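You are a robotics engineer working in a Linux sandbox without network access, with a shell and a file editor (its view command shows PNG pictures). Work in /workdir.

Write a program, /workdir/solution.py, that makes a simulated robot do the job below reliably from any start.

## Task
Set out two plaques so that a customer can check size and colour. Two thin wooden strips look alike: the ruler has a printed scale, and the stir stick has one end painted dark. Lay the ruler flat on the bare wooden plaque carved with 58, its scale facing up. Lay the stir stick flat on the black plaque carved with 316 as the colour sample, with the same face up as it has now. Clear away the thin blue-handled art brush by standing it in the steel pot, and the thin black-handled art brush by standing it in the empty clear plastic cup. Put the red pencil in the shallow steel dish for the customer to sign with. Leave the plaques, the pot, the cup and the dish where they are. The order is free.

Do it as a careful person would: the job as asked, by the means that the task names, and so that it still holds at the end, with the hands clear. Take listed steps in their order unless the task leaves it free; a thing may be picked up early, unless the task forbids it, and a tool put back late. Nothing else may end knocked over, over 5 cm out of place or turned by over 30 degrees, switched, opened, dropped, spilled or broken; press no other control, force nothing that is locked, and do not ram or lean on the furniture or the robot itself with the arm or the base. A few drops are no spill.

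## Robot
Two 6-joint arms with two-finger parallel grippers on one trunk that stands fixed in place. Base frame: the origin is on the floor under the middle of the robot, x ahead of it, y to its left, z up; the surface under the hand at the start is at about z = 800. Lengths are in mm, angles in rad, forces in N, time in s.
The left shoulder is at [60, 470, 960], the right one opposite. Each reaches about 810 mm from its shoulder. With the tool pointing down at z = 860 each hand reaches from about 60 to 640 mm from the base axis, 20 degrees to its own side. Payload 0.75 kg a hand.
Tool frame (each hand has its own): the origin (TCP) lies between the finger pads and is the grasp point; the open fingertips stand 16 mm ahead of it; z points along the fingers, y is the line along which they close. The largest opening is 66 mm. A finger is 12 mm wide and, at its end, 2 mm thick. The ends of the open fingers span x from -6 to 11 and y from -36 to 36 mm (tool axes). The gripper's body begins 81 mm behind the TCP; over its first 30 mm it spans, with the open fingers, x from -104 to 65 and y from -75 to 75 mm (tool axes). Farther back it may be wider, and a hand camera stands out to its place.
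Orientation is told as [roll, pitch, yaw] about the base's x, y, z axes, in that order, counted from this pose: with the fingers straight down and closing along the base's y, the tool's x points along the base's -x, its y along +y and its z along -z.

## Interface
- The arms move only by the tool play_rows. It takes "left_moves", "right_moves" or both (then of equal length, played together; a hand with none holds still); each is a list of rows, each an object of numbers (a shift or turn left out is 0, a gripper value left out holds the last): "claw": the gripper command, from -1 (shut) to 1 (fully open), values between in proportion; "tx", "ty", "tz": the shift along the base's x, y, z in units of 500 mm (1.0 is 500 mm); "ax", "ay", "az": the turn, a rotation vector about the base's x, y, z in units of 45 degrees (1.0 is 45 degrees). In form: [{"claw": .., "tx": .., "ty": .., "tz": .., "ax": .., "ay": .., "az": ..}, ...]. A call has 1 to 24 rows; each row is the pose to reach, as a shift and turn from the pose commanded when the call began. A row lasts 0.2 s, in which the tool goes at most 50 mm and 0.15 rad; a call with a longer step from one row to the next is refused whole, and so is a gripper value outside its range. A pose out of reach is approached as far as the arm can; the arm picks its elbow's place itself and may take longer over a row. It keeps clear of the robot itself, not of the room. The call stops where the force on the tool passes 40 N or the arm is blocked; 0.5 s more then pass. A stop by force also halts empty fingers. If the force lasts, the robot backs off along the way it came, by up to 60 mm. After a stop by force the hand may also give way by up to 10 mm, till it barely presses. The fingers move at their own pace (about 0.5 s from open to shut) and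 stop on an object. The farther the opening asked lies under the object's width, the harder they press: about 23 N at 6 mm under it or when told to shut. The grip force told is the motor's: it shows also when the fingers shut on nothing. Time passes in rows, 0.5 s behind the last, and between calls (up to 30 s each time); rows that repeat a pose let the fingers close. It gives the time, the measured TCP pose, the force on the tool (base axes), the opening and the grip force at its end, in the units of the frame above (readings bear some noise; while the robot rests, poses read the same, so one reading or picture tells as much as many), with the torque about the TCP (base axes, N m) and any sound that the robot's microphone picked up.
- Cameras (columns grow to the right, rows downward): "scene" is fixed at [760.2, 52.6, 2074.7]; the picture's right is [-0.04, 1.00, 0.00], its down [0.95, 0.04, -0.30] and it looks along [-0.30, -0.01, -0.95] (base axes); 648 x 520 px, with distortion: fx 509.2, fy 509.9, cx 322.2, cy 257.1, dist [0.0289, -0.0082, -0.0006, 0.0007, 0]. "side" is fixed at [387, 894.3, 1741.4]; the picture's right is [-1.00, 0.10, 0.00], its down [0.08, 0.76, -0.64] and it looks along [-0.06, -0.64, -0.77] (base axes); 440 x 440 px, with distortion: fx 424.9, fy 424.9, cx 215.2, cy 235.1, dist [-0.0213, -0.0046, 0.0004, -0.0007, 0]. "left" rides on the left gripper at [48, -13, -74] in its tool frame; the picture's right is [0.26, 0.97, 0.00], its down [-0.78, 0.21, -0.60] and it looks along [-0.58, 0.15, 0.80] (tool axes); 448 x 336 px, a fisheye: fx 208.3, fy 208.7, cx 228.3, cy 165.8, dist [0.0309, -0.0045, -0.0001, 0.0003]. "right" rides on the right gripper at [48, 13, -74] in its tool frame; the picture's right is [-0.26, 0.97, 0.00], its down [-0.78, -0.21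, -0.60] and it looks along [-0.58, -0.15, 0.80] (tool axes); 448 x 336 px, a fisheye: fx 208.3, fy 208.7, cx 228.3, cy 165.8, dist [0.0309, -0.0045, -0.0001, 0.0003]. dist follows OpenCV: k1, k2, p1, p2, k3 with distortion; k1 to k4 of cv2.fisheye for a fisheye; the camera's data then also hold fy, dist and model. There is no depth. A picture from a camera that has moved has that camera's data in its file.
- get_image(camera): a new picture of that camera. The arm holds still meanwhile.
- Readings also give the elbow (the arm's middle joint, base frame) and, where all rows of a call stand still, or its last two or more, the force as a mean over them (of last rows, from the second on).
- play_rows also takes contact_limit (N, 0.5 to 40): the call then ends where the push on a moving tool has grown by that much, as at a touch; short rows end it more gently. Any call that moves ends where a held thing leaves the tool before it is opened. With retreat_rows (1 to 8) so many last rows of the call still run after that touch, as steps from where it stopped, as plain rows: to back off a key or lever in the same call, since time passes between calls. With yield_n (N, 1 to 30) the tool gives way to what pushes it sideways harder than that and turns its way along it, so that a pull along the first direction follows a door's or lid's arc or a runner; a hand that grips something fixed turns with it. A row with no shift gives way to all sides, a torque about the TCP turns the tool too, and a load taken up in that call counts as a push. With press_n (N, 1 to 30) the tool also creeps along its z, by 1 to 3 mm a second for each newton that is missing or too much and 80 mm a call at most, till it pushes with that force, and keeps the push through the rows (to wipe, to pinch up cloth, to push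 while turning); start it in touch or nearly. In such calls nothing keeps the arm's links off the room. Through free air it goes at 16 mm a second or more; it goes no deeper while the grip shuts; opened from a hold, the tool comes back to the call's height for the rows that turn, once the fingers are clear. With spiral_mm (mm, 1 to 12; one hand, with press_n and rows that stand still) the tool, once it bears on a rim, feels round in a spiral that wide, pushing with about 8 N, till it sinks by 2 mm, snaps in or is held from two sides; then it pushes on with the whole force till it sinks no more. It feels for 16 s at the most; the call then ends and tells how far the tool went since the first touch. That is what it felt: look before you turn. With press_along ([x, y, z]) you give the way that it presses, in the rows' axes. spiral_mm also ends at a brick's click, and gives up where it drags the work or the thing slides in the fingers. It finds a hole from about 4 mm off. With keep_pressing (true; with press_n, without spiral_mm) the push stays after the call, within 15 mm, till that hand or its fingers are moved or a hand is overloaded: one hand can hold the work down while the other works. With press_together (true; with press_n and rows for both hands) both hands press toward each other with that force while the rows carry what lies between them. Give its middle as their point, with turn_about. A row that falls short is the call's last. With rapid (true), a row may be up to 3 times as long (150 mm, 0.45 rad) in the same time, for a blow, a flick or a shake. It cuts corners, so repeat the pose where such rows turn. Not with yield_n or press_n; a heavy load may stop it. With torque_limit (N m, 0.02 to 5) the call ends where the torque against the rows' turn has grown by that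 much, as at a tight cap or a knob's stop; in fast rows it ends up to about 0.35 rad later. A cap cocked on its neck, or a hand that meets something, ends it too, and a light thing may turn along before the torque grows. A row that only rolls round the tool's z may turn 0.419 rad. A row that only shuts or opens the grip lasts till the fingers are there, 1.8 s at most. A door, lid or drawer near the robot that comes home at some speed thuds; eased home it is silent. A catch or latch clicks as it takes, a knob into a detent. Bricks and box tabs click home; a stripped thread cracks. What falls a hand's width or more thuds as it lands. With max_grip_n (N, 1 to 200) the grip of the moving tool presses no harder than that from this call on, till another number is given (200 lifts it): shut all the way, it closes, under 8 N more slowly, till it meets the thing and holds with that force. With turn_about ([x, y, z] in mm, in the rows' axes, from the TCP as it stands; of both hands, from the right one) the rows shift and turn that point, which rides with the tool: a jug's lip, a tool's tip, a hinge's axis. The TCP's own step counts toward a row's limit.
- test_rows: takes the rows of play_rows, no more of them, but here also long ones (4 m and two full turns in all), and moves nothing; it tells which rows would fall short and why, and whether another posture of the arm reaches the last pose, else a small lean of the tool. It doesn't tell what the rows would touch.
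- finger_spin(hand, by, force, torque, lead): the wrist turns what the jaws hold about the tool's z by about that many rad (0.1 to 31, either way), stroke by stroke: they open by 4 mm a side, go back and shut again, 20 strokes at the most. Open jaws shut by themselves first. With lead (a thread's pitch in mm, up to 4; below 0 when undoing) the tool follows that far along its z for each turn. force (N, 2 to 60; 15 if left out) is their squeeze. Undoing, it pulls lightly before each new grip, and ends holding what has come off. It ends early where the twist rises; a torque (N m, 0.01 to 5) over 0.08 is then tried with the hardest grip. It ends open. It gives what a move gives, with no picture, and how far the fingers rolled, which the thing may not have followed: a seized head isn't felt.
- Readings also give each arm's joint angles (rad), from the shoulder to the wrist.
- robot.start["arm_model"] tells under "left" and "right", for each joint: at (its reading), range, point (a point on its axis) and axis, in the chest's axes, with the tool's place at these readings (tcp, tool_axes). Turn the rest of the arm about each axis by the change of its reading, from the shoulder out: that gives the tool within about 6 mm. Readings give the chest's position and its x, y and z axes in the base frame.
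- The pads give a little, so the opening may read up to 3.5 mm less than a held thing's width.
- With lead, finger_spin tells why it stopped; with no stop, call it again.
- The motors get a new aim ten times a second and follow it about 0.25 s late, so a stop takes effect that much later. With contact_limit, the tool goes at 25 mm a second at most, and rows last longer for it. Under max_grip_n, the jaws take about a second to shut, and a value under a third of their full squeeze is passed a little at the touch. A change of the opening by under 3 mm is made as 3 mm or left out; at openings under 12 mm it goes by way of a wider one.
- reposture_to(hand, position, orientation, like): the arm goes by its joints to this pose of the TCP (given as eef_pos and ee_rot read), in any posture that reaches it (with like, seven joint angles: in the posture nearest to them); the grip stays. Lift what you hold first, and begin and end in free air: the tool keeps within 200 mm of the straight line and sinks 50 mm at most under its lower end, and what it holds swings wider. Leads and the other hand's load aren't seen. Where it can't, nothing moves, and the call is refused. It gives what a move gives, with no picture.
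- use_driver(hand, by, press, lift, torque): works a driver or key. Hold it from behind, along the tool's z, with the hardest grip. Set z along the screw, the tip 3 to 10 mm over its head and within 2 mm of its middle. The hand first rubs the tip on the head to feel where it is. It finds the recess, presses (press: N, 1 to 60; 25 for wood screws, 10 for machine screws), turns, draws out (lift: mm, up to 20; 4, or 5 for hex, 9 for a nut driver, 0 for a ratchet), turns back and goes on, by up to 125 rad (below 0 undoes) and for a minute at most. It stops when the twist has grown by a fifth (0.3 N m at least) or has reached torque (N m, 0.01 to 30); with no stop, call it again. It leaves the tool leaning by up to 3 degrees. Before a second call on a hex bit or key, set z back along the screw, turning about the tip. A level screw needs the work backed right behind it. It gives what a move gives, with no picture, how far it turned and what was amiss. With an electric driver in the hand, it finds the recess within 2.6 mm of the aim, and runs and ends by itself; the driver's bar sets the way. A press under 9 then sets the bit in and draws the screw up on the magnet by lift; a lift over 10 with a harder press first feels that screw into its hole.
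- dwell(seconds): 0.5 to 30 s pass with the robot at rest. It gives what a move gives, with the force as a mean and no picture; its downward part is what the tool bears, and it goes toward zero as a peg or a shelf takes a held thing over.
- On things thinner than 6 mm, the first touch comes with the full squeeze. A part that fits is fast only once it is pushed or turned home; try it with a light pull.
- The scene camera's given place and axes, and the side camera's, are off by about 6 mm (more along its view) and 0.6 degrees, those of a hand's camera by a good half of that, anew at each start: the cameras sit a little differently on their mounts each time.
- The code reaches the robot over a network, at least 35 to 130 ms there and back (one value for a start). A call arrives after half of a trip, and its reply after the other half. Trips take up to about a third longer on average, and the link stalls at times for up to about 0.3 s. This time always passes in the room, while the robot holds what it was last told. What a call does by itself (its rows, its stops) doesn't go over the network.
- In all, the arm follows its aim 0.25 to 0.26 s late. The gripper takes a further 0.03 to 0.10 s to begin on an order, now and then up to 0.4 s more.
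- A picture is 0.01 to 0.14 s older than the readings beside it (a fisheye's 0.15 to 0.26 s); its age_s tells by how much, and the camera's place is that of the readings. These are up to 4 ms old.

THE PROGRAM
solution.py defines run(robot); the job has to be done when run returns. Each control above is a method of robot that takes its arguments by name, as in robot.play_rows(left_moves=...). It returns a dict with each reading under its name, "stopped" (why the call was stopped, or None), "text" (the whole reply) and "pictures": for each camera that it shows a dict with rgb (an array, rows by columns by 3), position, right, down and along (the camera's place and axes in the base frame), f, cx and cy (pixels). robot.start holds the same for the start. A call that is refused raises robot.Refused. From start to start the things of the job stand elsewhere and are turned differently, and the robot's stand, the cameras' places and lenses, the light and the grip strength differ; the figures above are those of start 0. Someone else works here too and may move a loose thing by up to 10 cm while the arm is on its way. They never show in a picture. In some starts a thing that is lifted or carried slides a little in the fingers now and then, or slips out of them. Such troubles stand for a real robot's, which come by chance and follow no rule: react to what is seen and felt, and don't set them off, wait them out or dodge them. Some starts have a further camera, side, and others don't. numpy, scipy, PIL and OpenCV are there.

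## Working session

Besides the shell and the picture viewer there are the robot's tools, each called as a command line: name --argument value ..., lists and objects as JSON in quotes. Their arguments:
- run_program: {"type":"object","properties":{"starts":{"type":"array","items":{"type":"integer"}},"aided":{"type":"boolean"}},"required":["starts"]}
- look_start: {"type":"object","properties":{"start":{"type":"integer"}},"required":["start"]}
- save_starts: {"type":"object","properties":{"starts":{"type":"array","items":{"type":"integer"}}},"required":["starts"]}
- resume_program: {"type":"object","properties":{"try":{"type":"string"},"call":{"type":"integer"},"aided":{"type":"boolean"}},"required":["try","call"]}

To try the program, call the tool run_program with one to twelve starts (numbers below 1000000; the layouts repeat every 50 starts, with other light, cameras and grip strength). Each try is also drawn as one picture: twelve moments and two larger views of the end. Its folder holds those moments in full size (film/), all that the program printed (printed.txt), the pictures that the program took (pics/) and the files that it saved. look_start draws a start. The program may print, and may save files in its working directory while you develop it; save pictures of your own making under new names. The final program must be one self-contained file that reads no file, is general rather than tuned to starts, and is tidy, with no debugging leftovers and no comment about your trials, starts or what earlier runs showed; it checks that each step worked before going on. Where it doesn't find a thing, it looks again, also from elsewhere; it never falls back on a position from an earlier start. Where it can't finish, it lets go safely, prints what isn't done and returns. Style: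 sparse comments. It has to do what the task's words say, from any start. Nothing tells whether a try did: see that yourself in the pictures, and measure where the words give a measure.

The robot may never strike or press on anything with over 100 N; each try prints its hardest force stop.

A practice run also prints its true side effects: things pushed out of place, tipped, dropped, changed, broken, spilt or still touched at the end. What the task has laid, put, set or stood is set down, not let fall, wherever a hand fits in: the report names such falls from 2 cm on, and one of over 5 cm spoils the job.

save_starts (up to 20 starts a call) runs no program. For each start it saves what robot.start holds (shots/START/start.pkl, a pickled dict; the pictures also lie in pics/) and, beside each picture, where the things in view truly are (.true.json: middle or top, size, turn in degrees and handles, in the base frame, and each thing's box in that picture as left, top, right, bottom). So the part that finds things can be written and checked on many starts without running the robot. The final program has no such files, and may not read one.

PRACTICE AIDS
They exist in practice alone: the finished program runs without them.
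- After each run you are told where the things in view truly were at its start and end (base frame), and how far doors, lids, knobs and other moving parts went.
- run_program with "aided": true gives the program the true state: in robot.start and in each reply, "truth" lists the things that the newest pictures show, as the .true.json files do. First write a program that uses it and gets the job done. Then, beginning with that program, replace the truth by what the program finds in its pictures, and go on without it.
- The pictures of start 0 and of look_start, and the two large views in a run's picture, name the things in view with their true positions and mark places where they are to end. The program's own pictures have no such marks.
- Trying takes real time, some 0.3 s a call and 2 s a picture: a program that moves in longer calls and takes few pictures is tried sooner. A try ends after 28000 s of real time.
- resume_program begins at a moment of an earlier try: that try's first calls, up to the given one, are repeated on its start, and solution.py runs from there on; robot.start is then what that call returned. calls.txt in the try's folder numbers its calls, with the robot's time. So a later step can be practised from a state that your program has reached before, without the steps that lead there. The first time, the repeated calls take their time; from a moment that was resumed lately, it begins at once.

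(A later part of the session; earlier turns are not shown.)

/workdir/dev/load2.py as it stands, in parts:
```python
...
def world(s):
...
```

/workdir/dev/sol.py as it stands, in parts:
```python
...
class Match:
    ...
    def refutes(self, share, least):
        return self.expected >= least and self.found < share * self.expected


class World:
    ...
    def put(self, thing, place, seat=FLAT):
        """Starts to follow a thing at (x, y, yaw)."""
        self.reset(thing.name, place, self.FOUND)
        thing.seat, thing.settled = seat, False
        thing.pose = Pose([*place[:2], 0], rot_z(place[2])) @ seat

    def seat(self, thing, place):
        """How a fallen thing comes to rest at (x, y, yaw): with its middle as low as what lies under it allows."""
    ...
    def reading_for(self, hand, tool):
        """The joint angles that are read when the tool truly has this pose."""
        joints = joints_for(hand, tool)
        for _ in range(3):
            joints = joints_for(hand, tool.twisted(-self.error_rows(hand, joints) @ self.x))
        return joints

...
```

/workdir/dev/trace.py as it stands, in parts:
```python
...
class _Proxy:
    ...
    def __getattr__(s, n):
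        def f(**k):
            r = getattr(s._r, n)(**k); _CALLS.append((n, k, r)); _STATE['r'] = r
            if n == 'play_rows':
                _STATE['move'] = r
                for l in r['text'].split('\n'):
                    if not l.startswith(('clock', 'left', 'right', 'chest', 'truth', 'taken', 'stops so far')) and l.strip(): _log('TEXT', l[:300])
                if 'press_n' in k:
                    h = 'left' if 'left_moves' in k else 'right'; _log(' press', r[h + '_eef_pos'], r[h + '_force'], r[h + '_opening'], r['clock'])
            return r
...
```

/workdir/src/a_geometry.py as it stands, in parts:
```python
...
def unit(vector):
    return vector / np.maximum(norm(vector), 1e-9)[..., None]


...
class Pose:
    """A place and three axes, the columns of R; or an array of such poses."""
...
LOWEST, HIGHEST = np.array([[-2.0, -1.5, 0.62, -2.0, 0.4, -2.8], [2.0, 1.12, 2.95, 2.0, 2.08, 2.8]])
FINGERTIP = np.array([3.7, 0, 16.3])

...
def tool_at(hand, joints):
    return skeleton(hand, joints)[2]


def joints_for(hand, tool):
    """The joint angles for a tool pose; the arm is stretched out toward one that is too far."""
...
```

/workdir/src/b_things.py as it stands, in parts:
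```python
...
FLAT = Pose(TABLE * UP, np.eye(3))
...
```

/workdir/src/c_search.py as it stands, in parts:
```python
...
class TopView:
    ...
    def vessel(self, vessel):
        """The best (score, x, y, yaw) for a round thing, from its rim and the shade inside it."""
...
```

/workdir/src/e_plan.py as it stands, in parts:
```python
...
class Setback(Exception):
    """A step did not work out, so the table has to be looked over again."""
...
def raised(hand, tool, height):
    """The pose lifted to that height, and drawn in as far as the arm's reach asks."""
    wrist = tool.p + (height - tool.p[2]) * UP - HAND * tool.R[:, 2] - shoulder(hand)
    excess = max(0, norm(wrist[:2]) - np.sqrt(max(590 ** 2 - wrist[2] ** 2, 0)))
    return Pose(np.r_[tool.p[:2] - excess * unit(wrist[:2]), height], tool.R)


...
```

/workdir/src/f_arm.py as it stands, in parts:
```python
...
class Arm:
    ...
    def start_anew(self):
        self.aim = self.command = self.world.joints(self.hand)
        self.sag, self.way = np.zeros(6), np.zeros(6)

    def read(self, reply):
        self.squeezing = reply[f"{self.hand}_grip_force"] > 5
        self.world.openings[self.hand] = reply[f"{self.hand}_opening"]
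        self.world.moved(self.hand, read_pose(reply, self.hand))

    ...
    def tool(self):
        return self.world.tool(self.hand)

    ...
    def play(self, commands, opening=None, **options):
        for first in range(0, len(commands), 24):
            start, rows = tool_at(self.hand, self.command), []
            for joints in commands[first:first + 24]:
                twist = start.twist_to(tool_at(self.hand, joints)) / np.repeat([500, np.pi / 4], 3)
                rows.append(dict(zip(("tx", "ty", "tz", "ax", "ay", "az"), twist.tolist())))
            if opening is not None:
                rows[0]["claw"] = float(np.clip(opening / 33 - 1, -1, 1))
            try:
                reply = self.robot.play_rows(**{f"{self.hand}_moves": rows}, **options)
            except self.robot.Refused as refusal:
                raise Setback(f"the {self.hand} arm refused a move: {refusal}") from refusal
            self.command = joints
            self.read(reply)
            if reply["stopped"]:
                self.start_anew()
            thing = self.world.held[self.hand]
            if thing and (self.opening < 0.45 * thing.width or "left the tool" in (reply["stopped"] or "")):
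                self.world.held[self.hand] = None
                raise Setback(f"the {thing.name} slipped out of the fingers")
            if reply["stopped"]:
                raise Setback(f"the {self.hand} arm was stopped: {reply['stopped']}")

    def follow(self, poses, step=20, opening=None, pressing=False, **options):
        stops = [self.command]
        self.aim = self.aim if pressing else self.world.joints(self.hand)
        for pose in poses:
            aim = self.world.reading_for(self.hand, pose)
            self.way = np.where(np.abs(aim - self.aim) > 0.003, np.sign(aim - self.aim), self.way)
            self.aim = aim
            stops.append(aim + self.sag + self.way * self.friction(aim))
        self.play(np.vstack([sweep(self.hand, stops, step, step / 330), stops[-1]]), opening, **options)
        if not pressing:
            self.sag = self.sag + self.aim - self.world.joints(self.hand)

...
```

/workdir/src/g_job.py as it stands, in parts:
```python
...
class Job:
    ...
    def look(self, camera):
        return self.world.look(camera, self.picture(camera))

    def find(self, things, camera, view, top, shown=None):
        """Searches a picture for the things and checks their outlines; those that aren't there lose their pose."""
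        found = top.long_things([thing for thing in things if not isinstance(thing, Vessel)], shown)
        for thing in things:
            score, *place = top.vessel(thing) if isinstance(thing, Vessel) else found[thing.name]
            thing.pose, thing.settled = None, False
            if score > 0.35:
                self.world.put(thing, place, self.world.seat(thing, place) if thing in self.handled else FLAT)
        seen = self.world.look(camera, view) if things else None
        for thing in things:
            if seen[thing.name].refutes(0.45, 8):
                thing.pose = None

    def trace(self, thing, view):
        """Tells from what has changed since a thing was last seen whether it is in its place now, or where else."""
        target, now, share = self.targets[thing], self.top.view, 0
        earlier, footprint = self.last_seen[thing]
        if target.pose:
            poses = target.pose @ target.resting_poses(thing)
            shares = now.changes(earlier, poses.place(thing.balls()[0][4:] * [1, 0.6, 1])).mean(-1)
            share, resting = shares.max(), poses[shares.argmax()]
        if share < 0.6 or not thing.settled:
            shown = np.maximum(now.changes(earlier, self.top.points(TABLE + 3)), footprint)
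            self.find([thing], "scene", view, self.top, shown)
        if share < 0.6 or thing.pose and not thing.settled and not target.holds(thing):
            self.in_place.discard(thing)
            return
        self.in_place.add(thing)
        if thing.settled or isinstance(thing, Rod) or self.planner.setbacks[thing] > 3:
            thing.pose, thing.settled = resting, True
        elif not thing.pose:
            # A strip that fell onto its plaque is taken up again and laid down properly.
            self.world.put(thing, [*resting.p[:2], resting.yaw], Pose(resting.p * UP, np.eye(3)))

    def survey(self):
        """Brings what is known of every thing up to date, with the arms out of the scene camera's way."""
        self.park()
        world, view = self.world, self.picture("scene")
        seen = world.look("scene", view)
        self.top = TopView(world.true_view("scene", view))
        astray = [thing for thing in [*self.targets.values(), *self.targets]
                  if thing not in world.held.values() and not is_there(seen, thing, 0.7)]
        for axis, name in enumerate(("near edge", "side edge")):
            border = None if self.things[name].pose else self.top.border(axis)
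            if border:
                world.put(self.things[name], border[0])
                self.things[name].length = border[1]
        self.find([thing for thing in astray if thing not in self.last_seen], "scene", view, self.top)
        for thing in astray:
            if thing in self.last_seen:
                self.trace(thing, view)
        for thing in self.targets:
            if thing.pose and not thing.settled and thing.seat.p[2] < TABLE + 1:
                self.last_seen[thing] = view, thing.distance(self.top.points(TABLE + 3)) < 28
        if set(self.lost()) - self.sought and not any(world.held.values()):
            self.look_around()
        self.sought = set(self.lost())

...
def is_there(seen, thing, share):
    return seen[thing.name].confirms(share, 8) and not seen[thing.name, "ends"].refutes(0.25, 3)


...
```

```bash
cd /workdir; python - <<'E'
p='src/e_plan.py'; s=open(p).read()
s=s.replace('''    """The pose lifted to that height, and drawn in as far as the arm's reach asks."""''','''    """The pose lifted to that height, drawn in and tilted as far as the arm's reach and joints ask."""''')
s=s.replace("""    return Pose(np.r_[tool.p[:2] - excess * unit(wrist[:2]), height], tool.R)
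""","""    joints = joints_for(hand, Pose(np.r_[tool.p[:2] - excess * unit(wrist[:2]), height], tool.R))
    return tool_at(hand, np.minimum(joints, HIGHEST + 0.03))
""")
open(p,'w').write(s)
p='src/a_geometry.py'; s=open(p).read()
s=s.replace("FINGERTIP = np.array","JOINT_ENDS = np.array([[-3.0, -1.75, 0.1, -3.0, -1.75, -3.0], [3.0, 1.19, 3.05, 3.0, 2.15, 3.0]])\nFINGERTIP = np.array")
open(p,'w').write(s)
p='src/f_arm.py'; s=open(p).read()
s=s.replace("            aim = self.world.reading_for(self.hand, pose)\n","            aim = np.clip(self.world.reading_for(self.hand, pose), *JOINT_ENDS)\n")
old=s[s.index("            if reply[\"stopped\"]:\n                self.start_anew()"):s.index("    def follow")]
new='''            stopped = reply["stopped"] or ("a pose was out of reach" if "out of reach" in reply["text"] else "")
            if stopped:
                self.start_anew()
            thing = self.world.held[self.hand]
            if thing and (self.opening < 0.45 * thing.width or "left the tool" in stopped):
                self.world.held[self.hand] = None
                raise Setback(f"the {thing.name} slipped out of the fingers")
            if stopped:
                raise Setback(f"the {self.hand} arm did not finish a move ({stopped})")

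'''
s=s.replace(old,new)
open(p,'w').write(s)
p='src/g_job.py'; s=open(p).read()
old=s[s.index("        for thing in things:\n            score, *place"):s.index("    def trace")]
new='''        found.update({thing.name: top.vessel(thing) for thing in things if isinstance(thing, Vessel)})
        for thing in things:
            score, *place = found[thing.name]
            thing.pose, thing.settled = None, False
            if score > 0.35:
                self.world.put(thing, place, self.world.seat(thing, place) if thing in self.handled else FLAT)
        seen = self.world.look(camera, view) if things else None
        for thing in things:
            if seen[thing.name].refutes(0.45 if found[thing.name][0] < 0.7 else 0.2, 8):
                thing.pose = None

'''
s=s.replace(old,new)
s=s.replace("not is_there(seen, thing, 0.7)]","not is_there(seen, thing, 0.7 if thing in self.targets else 0.45)]")
open(p,'w').write(s)
p='dev/trace.py'; s=open(p).read()
s=s.replace("if not l.startswith((","if 'reach' in l or not l.startswith((")
open(p,'w').write(s)
E
cd dev; python build.py trace.py; cat tplan.py
```

```text
from tw import *
from truth import load
def truth_world(s):
    T=truth(s); w=World({})
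    for h in SIDE: w.moved(h,PARKED[h]); w.openings[h]=66
    for n,t in w.things.items():
        if TN.get(n,n) in T: tt=T[TN.get(n,n)]; w.put(t,[*tt['centre'][:2],0 if n in TN else np.radians(tt['yaw'])])
    return w
def show(p):
    if not p: return 'NONE'
    g=p.grasp; tip=g.place(FINGERTIP); pitch=np.degrees(np.arcsin(g.R[0,2])); o=f"{p.hand[0]}{p.cost:.0f} s{tip[0]:.0f} p{pitch:.0f} f{int(g.R[0,0]>0)}"
    if isinstance(p.target,Slab) and not p.drag: o+=f" @{p.goal.p[0]:.0f},{p.goal.p[1]:.0f},{np.degrees(np.arcsin(abs(p.goal.R[2,1]))):.0f}"
    if p.drag: return o+f' DRAG{p.entry.round()}'
    if p.target.name=='table': o+=f" R{p.target.pose.p[0]:.0f},{p.target.pose.p[1]:.0f}"
    return o
if __name__=='__main__':
  for s in map(int,sys.argv[1:]) if len(sys.argv)>1 else range(40):
    w=truth_world(s); pl=Planner(w); top=TopView(View(load(s)['pictures']['scene'])); o=[]; t0=time.time()
    x=top.GRID[...,0]; b=top.border(0); top.bare=(x>(b[0][0] if b else 250))&(np.abs(top.GRID[...,1])<600)
    for n,tn in TARGETS.items():
        th=w.things[n]; p=pl.plan(th,w.things[tn],top); t=show(p)
        if p and p.target.name=='table':
            th.pose=p.target.pose; p=pl.plan(th,w.things[tn],top); t+=' > '+show(p)
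        if p: th.pose=p.target.pose@p.goal; th.settled=True
        o.append(t)
    print(s,' | '.join(o),f'{time.time()-t0:.1f}s')
```

run_program --starts '[26,29,30,31,32,33,34,35,36,37,38,39]' --aided true

```text
start 26: the program ran to its end; ended at 204 s after 135 calls; force stops 0; side effects: none; picture: runs/012_start26/film.png
truly, at the start (base frame, mm): ruler middle [500.0, -371.0, 801.0], turned -91.0 degrees; bare plaque middle [675.0, -394.0, 809.0], turned 100.0 degrees; stir stick middle [485.0, 129.0, 802.0], turned -103.0 degrees; black plaque middle [610.0, 111.0, 809.0], turned -90.0 degrees; art brush middle [363.0, 228.0, 805.0], turned 67.0 degrees; brush pot middle [483.0, -101.0, 852.0], turned -7.0 degrees; art brush middle [327.0, -409.0, 805.0], turned 109.0 degrees; mixing cup middle [387.0, -212.0, 843.0], turned 8.0 degrees; pencil middle [303.0, -133.0, 804.0], turned -85.0 degrees; steel parts dish middle [527.0, 445.0, 820.0], turned -33.0 degrees
truly, at the end (base frame, mm): ruler middle [665.0, -399.0, 821.0], turned -80.0 degrees; bare plaque middle [675.0, -394.0, 809.0], turned 100.0 degrees; stir stick middle [601.0, 135.0, 821.0], turned -90.0 degrees; black plaque middle [610.0, 111.0, 809.0], turned -90.0 degrees; art brush middle [485.0, -128.0, 899.0], turned -78.0 degrees; brush pot middle [483.0, -101.0, 852.0], turned -7.0 degrees; art brush middle [348.0, -199.0, 890.0], turned 163.0 degrees; mixing cup middle [387.0, -212.0, 843.0], turned 8.0 degrees; pencil middle [497.0, 453.0, 832.0], turned -14.0 degrees; steel parts dish middle [527.0, 445.0, 820.0], turned -33.0 degrees
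truly, parts that move: right table drawer slides from 0 (shut) to 320 (open) mm: 0 at the start, 0 to 0 on the way, 0 at the end; middle table drawer slides from 0 (shut) to 320 (open) mm: 0 at the start, 0 to 0 on the way, 0 at the end

start 29: the program ran to its end; ended at 195 s after 134 calls; force stops 0; side effects: none; picture: runs/012_start29/film.png
truly, at the start (base frame, mm): ruler middle [470.0, -320.0, 801.0], turned -90.0 degrees; bare plaque middle [614.0, -354.0, 809.0], turned 78.0 degrees; stir stick middle [470.0, 190.0, 802.0], turned -90.0 degrees; black plaque middle [596.0, 134.0, 809.0], turned 86.0 degrees; art brush middle [375.0, 351.0, 805.0], turned 76.0 degrees; brush pot middle [422.0, -24.0, 852.0], turned -166.0 degrees; art brush middle [389.0, -324.0, 805.0], turned -119.0 degrees; mixing cup middle [349.0, -146.0, 843.0], turned 175.0 degrees; pencil middle [360.0, 94.0, 804.0], turned -163.0 degrees; steel parts dish middle [524.0, 437.0, 820.0], turned 96.0 degrees
truly, at the end (base frame, mm): ruler middle [615.0, -352.0, 821.0], turned -102.0 degrees; bare plaque middle [614.0, -354.0, 809.0], turned 78.0 degrees; stir stick middle [587.0, 138.0, 821.0], turned -94.0 degrees; black plaque middle [596.0, 135.0, 809.0], turned 86.0 degrees; art brush middle [448.0, -29.0, 899.0], turned -12.0 degrees; brush pot middle [422.0, -24.0, 852.0], turned -166.0 degrees; art brush middle [360.0, -185.0, 890.0], turned -76.0 degrees; mixing cup middle [349.0, -146.0, 843.0], turned 176.0 degrees; pencil middle [515.0, 400.0, 834.0], turned -105.0 degrees; steel parts dish middle [524.0, 437.0, 820.0], turned 96.0 degrees
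truly, parts that move: right table drawer slides from 0 (shut) to 320 (open) mm: 0 at the start, 0 to 0 on the way, 0 at the end; middle table drawer slides from 0 (shut) to 320 (open) mm: 0 at the start, 0 to 0 on the way, 0 at the end

start 30: the program ran to its end; ended at 283 s after 184 calls; force stops 0; side effects: none; picture: runs/012_start30/film.png
truly, at the start (base frame, mm): ruler middle [453.0, -545.0, 801.0], turned -95.0 degrees; bare plaque middle [625.0, -389.0, 809.0], turned 88.0 degrees; stir stick middle [470.0, 90.0, 802.0], turned -90.0 degrees; black plaque middle [610.0, 61.0, 809.0], turned -90.0 degrees; art brush middle [363.0, 175.0, 805.0], turned 82.0 degrees; brush pot middle [461.0, -121.0, 852.0], turned -99.0 degrees; art brush middle [331.0, -525.0, 805.0], turned 105.0 degrees; mixing cup middle [340.0, -263.0, 843.0], turned 128.0 degrees; pencil middle [357.0, -82.0, 804.0], turned -88.0 degrees; steel parts dish middle [379.0, 408.0, 820.0], turned -162.0 degrees; right table drawer middle [511.0, -305.0, 701.0], slid to 0.0 (shut 0.0, open 320.0)
truly, at the end (base frame, mm): ruler middle [616.0, -384.0, 821.0], turned -92.0 degrees; bare plaque middle [625.0, -389.0, 809.0], turned 88.0 degrees; stir stick middle [604.0, 82.0, 821.0], turned -90.0 degrees; black plaque middle [610.0, 61.0, 809.0], turned -90.0 degrees; art brush middle [487.0, -119.0, 899.0], turned 3.0 degrees; brush pot middle [461.0, -121.0, 852.0], turned -100.0 degrees; art brush middle [301.0, -252.0, 891.0], turned 166.0 degrees; mixing cup middle [341.0, -263.0, 843.0], turned 128.0 degrees; pencil middle [353.0, 433.0, 833.0], turned -46.0 degrees; steel parts dish middle [379.0, 408.0, 820.0], turned -162.0 degrees
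truly, parts that move: right table drawer slides from 0 (shut) to 320 (open) mm: 0 at the start, 0 to 0 on the way, 0 at the end; middle table drawer slides from 0 (shut) to 320 (open) mm: 0 at the start, 0 to 0 on the way, 0 at the end
Trying again: the pencil is not where it was.
Trying again: the pencil is not where it was.
Trying again: the pencil is not where it was.

start 31: the program ran to its end; ended at 240 s after 157 calls; force stops 1, the hardest at 40 N; side effects: none; picture: runs/012_start31/film.png
truly, at the start (base frame, mm): ruler middle [420.0, -420.0, 801.0], turned -90.0 degrees; bare plaque middle [560.0, -400.0, 809.0], turned -90.0 degrees; stir stick middle [429.0, 56.0, 802.0], turned 78.0 degrees; black plaque middle [560.0, 61.0, 809.0], turned -90.0 degrees; art brush middle [347.0, 219.0, 805.0], turned -93.0 degrees; brush pot middle [450.0, -160.0, 852.0], turned -90.0 degrees; art brush middle [309.0, -541.0, 805.0], turned 125.0 degrees; mixing cup middle [315.0, -291.0, 843.0], turned -145.0 degrees; pencil middle [314.0, -42.0, 804.0], turned 97.0 degrees; steel parts dish middle [462.0, 369.0, 820.0], turned -178.0 degrees
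truly, at the end (base frame, mm): ruler middle [560.0, -395.0, 821.0], turned -90.0 degrees; bare plaque middle [560.0, -400.0, 809.0], turned -90.0 degrees; stir stick middle [548.0, 87.0, 821.0], turned 90.0 degrees; black plaque middle [560.0, 61.0, 809.0], turned -90.0 degrees; art brush middle [470.0, -178.0, 899.0], turned -44.0 degrees; brush pot middle [450.0, -160.0, 852.0], turned -90.0 degrees; art brush middle [277.0, -279.0, 890.0], turned 164.0 degrees; mixing cup middle [316.0, -291.0, 843.0], turned -145.0 degrees; pencil middle [426.0, 388.0, 835.0], turned 151.0 degrees; steel parts dish middle [462.0, 369.0, 820.0], turned -178.0 degrees
Trying again: the right arm did not finish a move (stopped in row 1 (right hand): the force on the tool passed its limit at 40 N (the readings are from after the stop); the commanded pose is now the measured one).

start 32: the program ran to its end; ended at 299 s after 195 calls; force stops 1, the hardest at 40 N; side effects: none; picture: runs/012_start32/film.png
truly, at the start (base frame, mm): ruler middle [457.0, -462.0, 801.0], turned -90.0 degrees; bare plaque middle [598.0, -464.0, 809.0], turned 90.0 degrees; stir stick middle [420.0, 90.0, 802.0], turned -90.0 degrees; black plaque middle [571.0, 64.0, 809.0], turned -91.0 degrees; art brush middle [307.0, 231.0, 805.0], turned 53.0 degrees; brush pot middle [434.0, -131.0, 852.0], turned 62.0 degrees; art brush middle [339.0, -528.0, 805.0], turned 99.0 degrees; mixing cup middle [286.0, -256.0, 843.0], turned -121.0 degrees; pencil middle [291.0, -91.0, 804.0], turned -120.0 degrees; steel parts dish middle [474.0, 444.0, 820.0], turned 8.0 degrees
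truly, at the end (base frame, mm): ruler middle [598.0, -470.0, 821.0], turned -90.0 degrees; bare plaque middle [598.0, -464.0, 809.0], turned 90.0 degrees; stir stick middle [561.0, 86.0, 821.0], turned -91.0 degrees; black plaque middle [571.0, 65.0, 809.0], turned -91.0 degrees; art brush middle [456.0, -146.0, 899.0], turned -32.0 degrees; brush pot middle [434.0, -131.0, 852.0], turned 62.0 degrees; art brush middle [246.0, -257.0, 890.0], turned -178.0 degrees; mixing cup middle [287.0, -256.0, 843.0], turned -121.0 degrees; pencil middle [455.0, 476.0, 833.0], turned -61.0 degrees; steel parts dish middle [474.0, 444.0, 820.0], turned 8.0 degrees
Trying again: the pencil is not where it was.
Trying again: the pencil is not where it was.
Trying again: the pencil is not where it was.
Trying again: the left arm did not finish a move (stopped in row 1 (left hand): the force on the tool passed its limit at 40 N (the readings are from after the stop); the commanded pose is now the measured one).

start 33: the program ran to its end; ended at 195 s after 126 calls; force stops 0; side effects: none; picture: runs/012_start33/film.png
truly, at the start (base frame, mm): ruler middle [431.0, -362.0, 801.0], turned -84.0 degrees; bare plaque middle [587.0, -456.0, 809.0], turned -82.0 degrees; stir stick middle [429.0, 170.0, 802.0], turned -94.0 degrees; black plaque middle [560.0, 111.0, 809.0], turned -90.0 degrees; art brush middle [317.0, 147.0, 805.0], turned -99.0 degrees; brush pot middle [490.0, -153.0, 852.0], turned -93.0 degrees; art brush middle [334.0, -490.0, 805.0], turned 66.0 degrees; mixing cup middle [300.0, -215.0, 843.0], turned -34.0 degrees; pencil middle [309.0, -24.0, 804.0], turned -151.0 degrees; steel parts dish middle [420.0, 463.0, 820.0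], turned 48.0 degrees
truly, at the end (base frame, mm): ruler middle [586.0, -457.0, 821.0], turned -82.0 degrees; bare plaque middle [587.0, -456.0, 809.0], turned -82.0 degrees; stir stick middle [561.0, 127.0, 821.0], turned -89.0 degrees; black plaque middle [560.0, 111.0, 809.0], turned -90.0 degrees; art brush middle [516.0, -154.0, 899.0], turned 1.0 degrees; brush pot middle [490.0, -153.0, 852.0], turned -93.0 degrees; art brush middle [259.0, -214.0, 890.0], turned 179.0 degrees; mixing cup middle [300.0, -215.0, 843.0], turned -34.0 degrees; pencil middle [429.0, 497.0, 832.0], turned -106.0 degrees; steel parts dish middle [420.0, 463.0, 820.0], turned 48.0 degrees

start 34: the program ran to its end; ended at 261 s after 179 calls; force stops 0; side effects: none; picture: runs/012_start34/film.png
truly, at the start (base frame, mm): ruler middle [420.0, -370.0, 801.0], turned -90.0 degrees; bare plaque middle [632.0, -386.0, 809.0], turned 84.0 degrees; stir stick middle [387.0, 143.0, 802.0], turned -90.0 degrees; black plaque middle [560.0, 110.0, 809.0], turned -90.0 degrees; art brush middle [312.0, 224.0, 805.0], turned 108.0 degrees; brush pot middle [489.0, -161.0, 852.0], turned 178.0 degrees; art brush middle [298.0, -478.0, 805.0], turned -120.0 degrees; mixing cup middle [300.0, -211.0, 843.0], turned 137.0 degrees; pencil middle [320.0, -44.0, 804.0], turned -74.0 degrees; steel parts dish middle [392.0, 451.0, 820.0], turned -166.0 degrees
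truly, at the end (base frame, mm): ruler middle [631.0, -380.0, 821.0], turned -97.0 degrees; bare plaque middle [632.0, -386.0, 809.0], turned 84.0 degrees; stir stick middle [550.0, 109.0, 821.0], turned -91.0 degrees; black plaque middle [561.0, 110.0, 809.0], turned -90.0 degrees; art brush middle [505.0, -183.0, 899.0], turned -50.0 degrees; brush pot middle [489.0, -161.0, 852.0], turned 178.0 degrees; art brush middle [314.0, -250.0, 890.0], turned -74.0 degrees; mixing cup middle [300.0, -211.0, 843.0], turned 137.0 degrees; pencil middle [354.0, 459.0, 833.0], turned -16.0 degrees; steel parts dish middle [392.0, 451.0, 820.0], turned -166.0 degrees
Trying again: the stir stick slipped out of the fingers.

start 35: the program ran to its end; ended at 219 s after 150 calls; force stops 0; side effects: none; picture: runs/012_start35/film.png
truly, at the start (base frame, mm): ruler middle [420.0, -370.0, 801.0], turned -90.0 degrees; bare plaque middle [592.0, -417.0, 809.0], turned 114.0 degrees; stir stick middle [430.0, 115.0, 802.0], turned -89.0 degrees; black plaque middle [560.0, 111.0, 809.0], turned -90.0 degrees; art brush middle [290.0, 238.0, 805.0], turned 117.0 degrees; brush pot middle [450.0, -110.0, 852.0], turned -90.0 degrees; art brush middle [350.0, -488.0, 805.0], turned -114.0 degrees; mixing cup middle [278.0, -202.0, 843.0], turned 98.0 degrees; pencil middle [312.0, -34.0, 804.0], turned 50.0 degrees; steel parts dish middle [410.0, 449.0, 820.0], turned 166.0 degrees
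truly, at the end (base frame, mm): ruler middle [594.0, -422.0, 821.0], turned -66.0 degrees; bare plaque middle [592.0, -417.0, 809.0], turned 114.0 degrees; stir stick middle [551.0, 118.0, 821.0], turned -90.0 degrees; black plaque middle [560.0, 111.0, 809.0], turned -90.0 degrees; art brush middle [470.0, -127.0, 899.0], turned -33.0 degrees; brush pot middle [450.0, -110.0, 852.0], turned -90.0 degrees; art brush middle [287.0, -242.0, 890.0], turned -77.0 degrees; mixing cup middle [278.0, -201.0, 843.0], turned 98.0 degrees; pencil middle [401.0, 484.0, 833.0], turned 105.0 degrees; steel parts dish middle [410.0, 449.0, 820.0], turned 166.0 degrees
Trying again: the stir stick slipped out of the fingers.

start 36: the program ran to its end; ended at 232 s after 155 calls; force stops 0; side effects: none; picture: runs/012_start36/film.png
truly, at the start (base frame, mm): ruler middle [480.0, -497.0, 801.0], turned -103.0 degrees; bare plaque middle [610.0, -350.0, 809.0], turned -90.0 degrees; stir stick middle [469.0, 95.0, 802.0], turned 71.0 degrees; black plaque middle [610.0, 110.0, 809.0], turned -90.0 degrees; art brush middle [429.0, 340.0, 805.0], turned -153.0 degrees; brush pot middle [500.0, -110.0, 852.0], turned -90.0 degrees; art brush middle [329.0, -480.0, 805.0], turned 98.0 degrees; mixing cup middle [380.0, -190.0, 843.0], turned -90.0 degrees; pencil middle [311.0, -45.0, 804.0], turned 99.0 degrees; steel parts dish middle [504.0, 514.0, 820.0], turned -90.0 degrees
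truly, at the end (base frame, mm): ruler middle [611.0, -349.0, 821.0], turned -90.0 degrees; bare plaque middle [610.0, -350.0, 809.0], turned -90.0 degrees; stir stick middle [602.0, 129.0, 821.0], turned 90.0 degrees; black plaque middle [610.0, 111.0, 809.0], turned -90.0 degrees; art brush middle [526.0, -111.0, 899.0], turned -2.0 degrees; brush pot middle [500.0, -110.0, 852.0], turned -90.0 degrees; art brush middle [340.0, -181.0, 890.0], turned 167.0 degrees; mixing cup middle [380.0, -190.0, 843.0], turned -90.0 degrees; pencil middle [469.0, 522.0, 833.0], turned 165.0 degrees; steel parts dish middle [504.0, 514.0, 820.0], turned -90.0 degrees
truly, parts that move: right table drawer slides from 0 (shut) to 320 (open) mm: 0 at the start, 0 to 0 on the way, 0 at the end; middle table drawer slides from 0 (shut) to 320 (open) mm: 0 at the start, 0 to 0 on the way, 0 at the end

start 37: the program ran to its end; ended at 245 s after 157 calls; force stops 1, the hardest at 40 N; side effects: none; picture: runs/012_start37/film.png
truly, at the start (base frame, mm): ruler middle [489.0, -380.0, 801.0], turned 96.0 degrees; bare plaque middle [628.0, -343.0, 809.0], turned 86.0 degrees; stir stick middle [468.0, 162.0, 802.0], turned -98.0 degrees; black plaque middle [610.0, 160.0, 809.0], turned -90.0 degrees; art brush middle [352.0, 333.0, 805.0], turned -94.0 degrees; brush pot middle [500.0, -60.0, 852.0], turned -90.0 degrees; art brush middle [387.0, -462.0, 805.0], turned -116.0 degrees; mixing cup middle [361.0, -146.0, 843.0], turned 169.0 degrees; pencil middle [375.0, 10.0, 804.0], turned -111.0 degrees; steel parts dish middle [496.0, 508.0, 820.0], turned 114.0 degrees
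truly, at the end (base frame, mm): ruler middle [618.0, -350.0, 821.0], turned 86.0 degrees; bare plaque middle [628.0, -343.0, 809.0], turned 86.0 degrees; stir stick middle [601.0, 185.0, 821.0], turned -90.0 degrees; black plaque middle [610.0, 160.0, 809.0], turned -90.0 degrees; art brush middle [352.0, 333.0, 805.0], turned -94.0 degrees; brush pot middle [500.0, -60.0, 852.0], turned -90.0 degrees; art brush middle [372.0, -185.0, 891.0], turned -76.0 degrees; mixing cup middle [361.0, -145.0, 843.0], turned 169.0 degrees; pencil middle [469.0, 531.0, 832.0], turned -42.0 degrees; steel parts dish middle [496.0, 508.0, 820.0], turned 114.0 degrees
truly, parts that move: right table drawer slides from 0 (shut) to 320 (open) mm: 0 at the start, 0 to 0 on the way, 0 at the end; middle table drawer slides from 0 (shut) to 320 (open) mm: 0 at the start, 0 to 0 on the way, 0 at the end
Trying again: the left arm did not finish a move (stopped in row 1 (left hand): the force on the tool passed its limit at 40 N (the readings are from after the stop); the commanded pose is now the measured one).
Trying again: the blue brush is not where it was.
Trying again: the blue brush is not where it was.
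Trying again: the blue brush is not where it was.
Trying again: the blue brush is not where it was.
Trying again: the blue brush is not where it was.
Trying again: the blue brush is not where it was.
Trying again: the blue brush is not where it was.
Not done: the blue brush is not in its place at the pot.

start 38: the program ran to its end; ended at 220 s after 146 calls; force stops 0; side effects: none; picture: runs/012_start38/film.png
truly, at the start (base frame, mm): ruler middle [452.0, -426.0, 801.0], turned 92.0 degrees; bare plaque middle [560.0, -400.0, 809.0], turned -90.0 degrees; stir stick middle [420.0, 90.0, 802.0], turned -90.0 degrees; black plaque middle [560.0, 60.0, 809.0], turned -90.0 degrees; art brush middle [360.0, 119.0, 805.0], turned 88.0 degrees; brush pot middle [450.0, -160.0, 852.0], turned -90.0 degrees; art brush middle [406.0, -570.0, 805.0], turned -87.0 degrees; mixing cup middle [332.0, -262.0, 843.0], turned -71.0 degrees; pencil middle [260.0, 25.0, 804.0], turned -91.0 degrees; steel parts dish middle [383.0, 443.0, 820.0], turned 130.0 degrees
truly, at the end (base frame, mm): ruler middle [557.0, -401.0, 821.0], turned 90.0 degrees; bare plaque middle [560.0, -400.0, 809.0], turned -90.0 degrees; stir stick middle [550.0, 93.0, 821.0], turned -90.0 degrees; black plaque middle [560.0, 60.0, 809.0], turned -90.0 degrees; art brush middle [470.0, -177.0, 899.0], turned -39.0 degrees; brush pot middle [450.0, -160.0, 852.0], turned -90.0 degrees; art brush middle [327.0, -303.0, 890.0], turned -96.0 degrees; mixing cup middle [332.0, -262.0, 843.0], turned -71.0 degrees; pencil middle [350.0, 461.0, 833.0], turned -31.0 degrees; steel parts dish middle [383.0, 443.0, 820.0], turned 130.0 degrees

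start 39: the program ran to its end; ended at 276 s after 157 calls; force stops 0; side effects: none; picture: runs/012_start39/film.png
truly, at the start (base frame, mm): ruler middle [453.0, -509.0, 801.0], turned -82.0 degrees; bare plaque middle [587.0, -403.0, 809.0], turned -95.0 degrees; stir stick middle [470.0, 90.0, 802.0], turned -90.0 degrees; black plaque middle [610.0, 61.0, 809.0], turned -90.0 degrees; art brush middle [423.0, 155.0, 805.0], turned -101.0 degrees; brush pot middle [463.0, -109.0, 852.0], turned -5.0 degrees; art brush middle [343.0, -438.0, 805.0], turned -67.0 degrees; mixing cup middle [330.0, -166.0, 843.0], turned -97.0 degrees; pencil middle [327.0, 30.0, 804.0], turned -63.0 degrees; steel parts dish middle [489.0, 445.0, 820.0], turned -41.0 degrees; right table drawer middle [511.0, -305.0, 701.0], slid to 0.0 (shut 0.0, open 320.0)
truly, at the end (base frame, mm): ruler middle [586.0, -402.0, 821.0], turned -95.0 degrees; bare plaque middle [587.0, -403.0, 809.0], turned -95.0 degrees; stir stick middle [602.0, 82.0, 821.0], turned -89.0 degrees; black plaque middle [609.0, 61.0, 809.0], turned -90.0 degrees; art brush middle [489.0, -111.0, 899.0], turned -3.0 degrees; brush pot middle [463.0, -109.0, 852.0], turned -5.0 degrees; art brush middle [344.0, -204.0, 890.0], turned -71.0 degrees; mixing cup middle [330.0, -166.0, 843.0], turned -97.0 degrees; pencil middle [453.0, 444.0, 833.0], turned 0.0 degrees; steel parts dish middle [489.0, 445.0, 820.0], turned -40.0 degrees
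truly, parts that move: right table drawer slides from 0 (shut) to 320 (open) mm: 0 at the start, 0 to 0 on the way, 0 at the end; middle table drawer slides from 0 (shut) to 320 (open) mm: 0 at the start, 0 to 0 on the way, 0 at the end
Trying again: the ruler slipped out of the fingers.
Trying again: the ruler slipped out of the fingers.
```

```bash
cd /workdir/runs; for s in 37 30 32; do echo == $s; grep -B1 -E "SETBACK the .* not where" 012_start$s/log.txt | grep look | cut -c1-210; grep -E "PICK (pencil|blue)|FOUND .'(pencil|blue)" 012_start$s/log.txt | cut -c1-110 | head -7; done; for s in 31 32 37; do grep -B5 "SETBACK the .* finish" 012_start$s/log.txt | grep -v -E "SETBACK|TEXT"| cut -c1-150; done
```

```text
== 37
[91] look left all:102/138 bluebru:35/70 e:2/9 dish:50/51 nearedg:17/17  dl [ 0.3 -0.3  0.2][-0.1 -0.   0. ]
[97] look left all:100/137 bluebru:34/70 e:2/9 dish:51/51 nearedg:16/16  dl [-0.1 -0.1 -0.2][-0.1 -0.1  0. ]
[103] look left all:94/133 bluebru:32/71 e:2/9 dish:45/46 nearedg:16/16  dl [-0.2 -0.1 -0.1][-0.2 -0.2  0.1]
[135] look left all:97/135 bluebru:32/70 e:2/9 dish:50/50 nearedg:15/15  dl [-0.4 -0.  -0.1][-0.2 -0.1  0. ]
[141] look left all:101/136 bluebru:35/70 e:2/9 dish:50/50 nearedg:16/16  dl [-0.7  0.2  0.1][-0.1 -0.1  0. ]
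[147] look left all:97/135 bluebru:33/70 e:2/9 dish:49/50 nearedg:15/15  dl [-0.2  0.2 -0.4][-0.2 -0.1  0. ]
[153] look left all:106/137 bluebru:38/70 e:5/9 dish:52/52 nearedg:16/16  dl [-0.5  0.2  0.1][ 0.  -0.1 -0.1]
[54] PICK pencil>dish left cost 0 spot -12 pitch 0 flip 0 goal [-21.5  37.3  36.6]
[66] PICK pencil>dish left cost 0 spot -12 pitch 0 flip 0 goal [-21.5  37.3  36.6]
[89] PICK blue brush>pot left cost 6 spot 45 pitch 10 flip 1 goal [  7.7 -28.9 108.6]
[95] PICK blue brush>pot left cost 6 spot 45 pitch 10 flip 1 goal [  7.7 -28.9 108.6]
[101] PICK blue brush>pot left cost 6 spot 35 pitch 10 flip 1 goal [  7.7 -28.9 108.6]
[133] PICK blue brush>pot left cost 10 spot 45 pitch 10 flip 1 goal [ 25.9 -15.  108.6]
[139] PICK blue brush>pot left cost 7 spot 45 pitch 10 flip 1 goal [ 25.9 -15.  108.6]
== 30
[63] look left all:42/61 blackpl:9/9 pencil:26/45 e:6/6 nearedg:7/7  dl [ 0.9 -0.1  0.1][-0.  -0.1 -0.2]
[72] look left all:38/59 blackpl:8/8 pencil:23/44 e:5/6 nearedg:7/7  dl [ 0.2 -0.2 -0.4][ 0.1 -0.  -0. ]
[85] look left all:40/59 blackpl:9/9 pencil:24/43 e:5/6 nearedg:7/7  dl [ 0.4 -0.  -0.7][ 0.1  0.  -0. ]
[57] PICK pencil>dish left cost 2 spot -25 pitch 20 flip 0 goal [-30.5  30.5  36.6]
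[67] PICK pencil>dish left cost 2 spot -25 pitch 20 flip 0 goal [-30.5  30.5  36.6]
[76] PICK pencil>dish left cost 3 spot -38 pitch 20 flip 0 goal [-30.5  30.5  36.6]
[89] PICK blue brush>table left cost 15 spot -12 pitch 0 flip 0 goal [0. 0. 2.]
[109] FOUND {'blue brush': [0.99, 412.86, 72.15, 4.71]}
[109] PICK blue brush>pot right cost 4 spot 35 pitch -20 flip 1 goal [ 29.9   0.  108.6]
[158] PICK pencil>dish left cost 3 spot 0 pitch 20 flip 1 goal [-30.5  30.5  36.6]
== 32
[60] look left all:39/58 pencil:25/45 e:6/6 nearedg:13/13  dl [ 0.8 -0.1 -1.3][-0.3 -0.2 -0.1]
[70] look left all:39/57 pencil:26/45 e:6/6 nearedg:12/12  dl [-0.2 -0.1 -0.4][ 0.1 -0.1  0. ]
[83] look left all:37/56 pencil:25/43 e:6/6 nearedg:13/13  dl [-0.6  0.1 -0.5][ 0.1 -0.1 -0. ]
[53] PICK pencil>dish left cost 3 spot -25 pitch 20 flip 0 goal [-21.5  37.3  36.6]
[64] PICK pencil>dish left cost 3 spot -25 pitch 20 flip 0 goal [-21.5  37.3  36.6]
[74] PICK pencil>dish left cost 4 spot -38 pitch 20 flip 0 goal [-21.5  37.3  36.6]
[87] PICK blue brush>table left cost 13 spot -12 pitch 0 flip 0 goal [0. 0. 2.]
[99] PICK blue brush>table left cost 13 spot -12 pitch 0 flip 0 goal [0. 0. 2.]
[121] FOUND {'blue brush': [1.0, 291.05, 99.83, 4.71]}
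[121] PICK blue brush>pot right cost 1 spot 45 pitch -10 flip 1 goal [ 25.9 -15.  108.6]
[127]  press [284.5, -506.9, 816.0] [2.5, -0.4, 18.1] 27.5 191.9
[128]  press [284.5, -506.9, 816.0] [3.2, 0.2, 9.0] 27.5 193.3
[128]  touched [ 0.7 -0.3 -0. ]
[129]  press [285.7, -506.0, 816.1] [-1.0, 1.7, 1.0] 19.6 194.2
[93]  move l  [303. 221. 818.] err [-0.6  1.3 -1.3] [-0.1  0.1  0.4] F [-2.2, 1.1, 5.1] o 27.7 t 140.7
[94]  press [304.3, 229.1, 815.8] [-1.2, 1.6, 14.9] 28.1 142.1
[94]  touched [-0.6  1.4 -0.5]
[95]  press [304.0, 229.4, 815.8] [-3.1, 4.3, -0.4] 11.4 143.0
[60]  move l  [377.  20. 818.] err [-0.7  1.  -1.5] [-0.1  0.1  0.2] F [-4.6, 5.9, 3.9] o 25.8 t 91.2
[61]  press [375.3, 9.7, 816.4] [-1.8, 1.6, 12.3] 26.6 92.6
[61]  touched [-0.2  0.8 -0.3]
[62]  press [373.5, 9.9, 816.2] [-4.5, 4.9, -0.6] 9.0 93.5
```

```bash
cd /workdir; ls; ls dev src; wc -l src/*.py; ls -d runs/* 2>/dev/null | tail -20
```

```text
dev
pics
runs
shots
solution.py
src
start0
view
dev:
boot.pkl
boot.py
build.py
c1.py
c2.py
ch.py
ev.py
exp1.py
exp2.py
fing.py
fing2.py
fit2.py
fitpost.py
fr.py
gr.py
held.py
hy.py
load2.py
lying.py
m.py
margins.py
mont.py
mv.py
occl.py
ok.py
ortho.py
piv.py
post.pkl
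post2.pkl
prof.py
replay.py
shapes.py
shapes2.py
snap.py
snap2.py
sol.py
src_old
t2.py
tplan.py
tr.py
trace.py
truth.py
tsearch.py
tw.py
tw2.py
tw3.py
v1.py
v2.py

src:
a_geometry.py
b_things.py
c_search.py
d_world.py
e_plan.py
f_arm.py
g_job.py
  233 src/a_geometry.py
  232 src/b_things.py
  192 src/c_search.py
  329 src/d_world.py
  287 src/e_plan.py
  100 src/f_arm.py
  274 src/g_job.py
 1647 total
runs/011_start22
runs/011_start23
runs/011_start24
runs/011_start25
runs/011_start26
runs/011_start27
runs/011_start28
runs/012_start26
runs/012_start29
runs/012_start30
runs/012_start31
runs/012_start32
runs/012_start33
runs/012_start34
runs/012_start35
runs/012_start36
runs/012_start37
runs/012_start38
runs/012_start39
runs/replay
```

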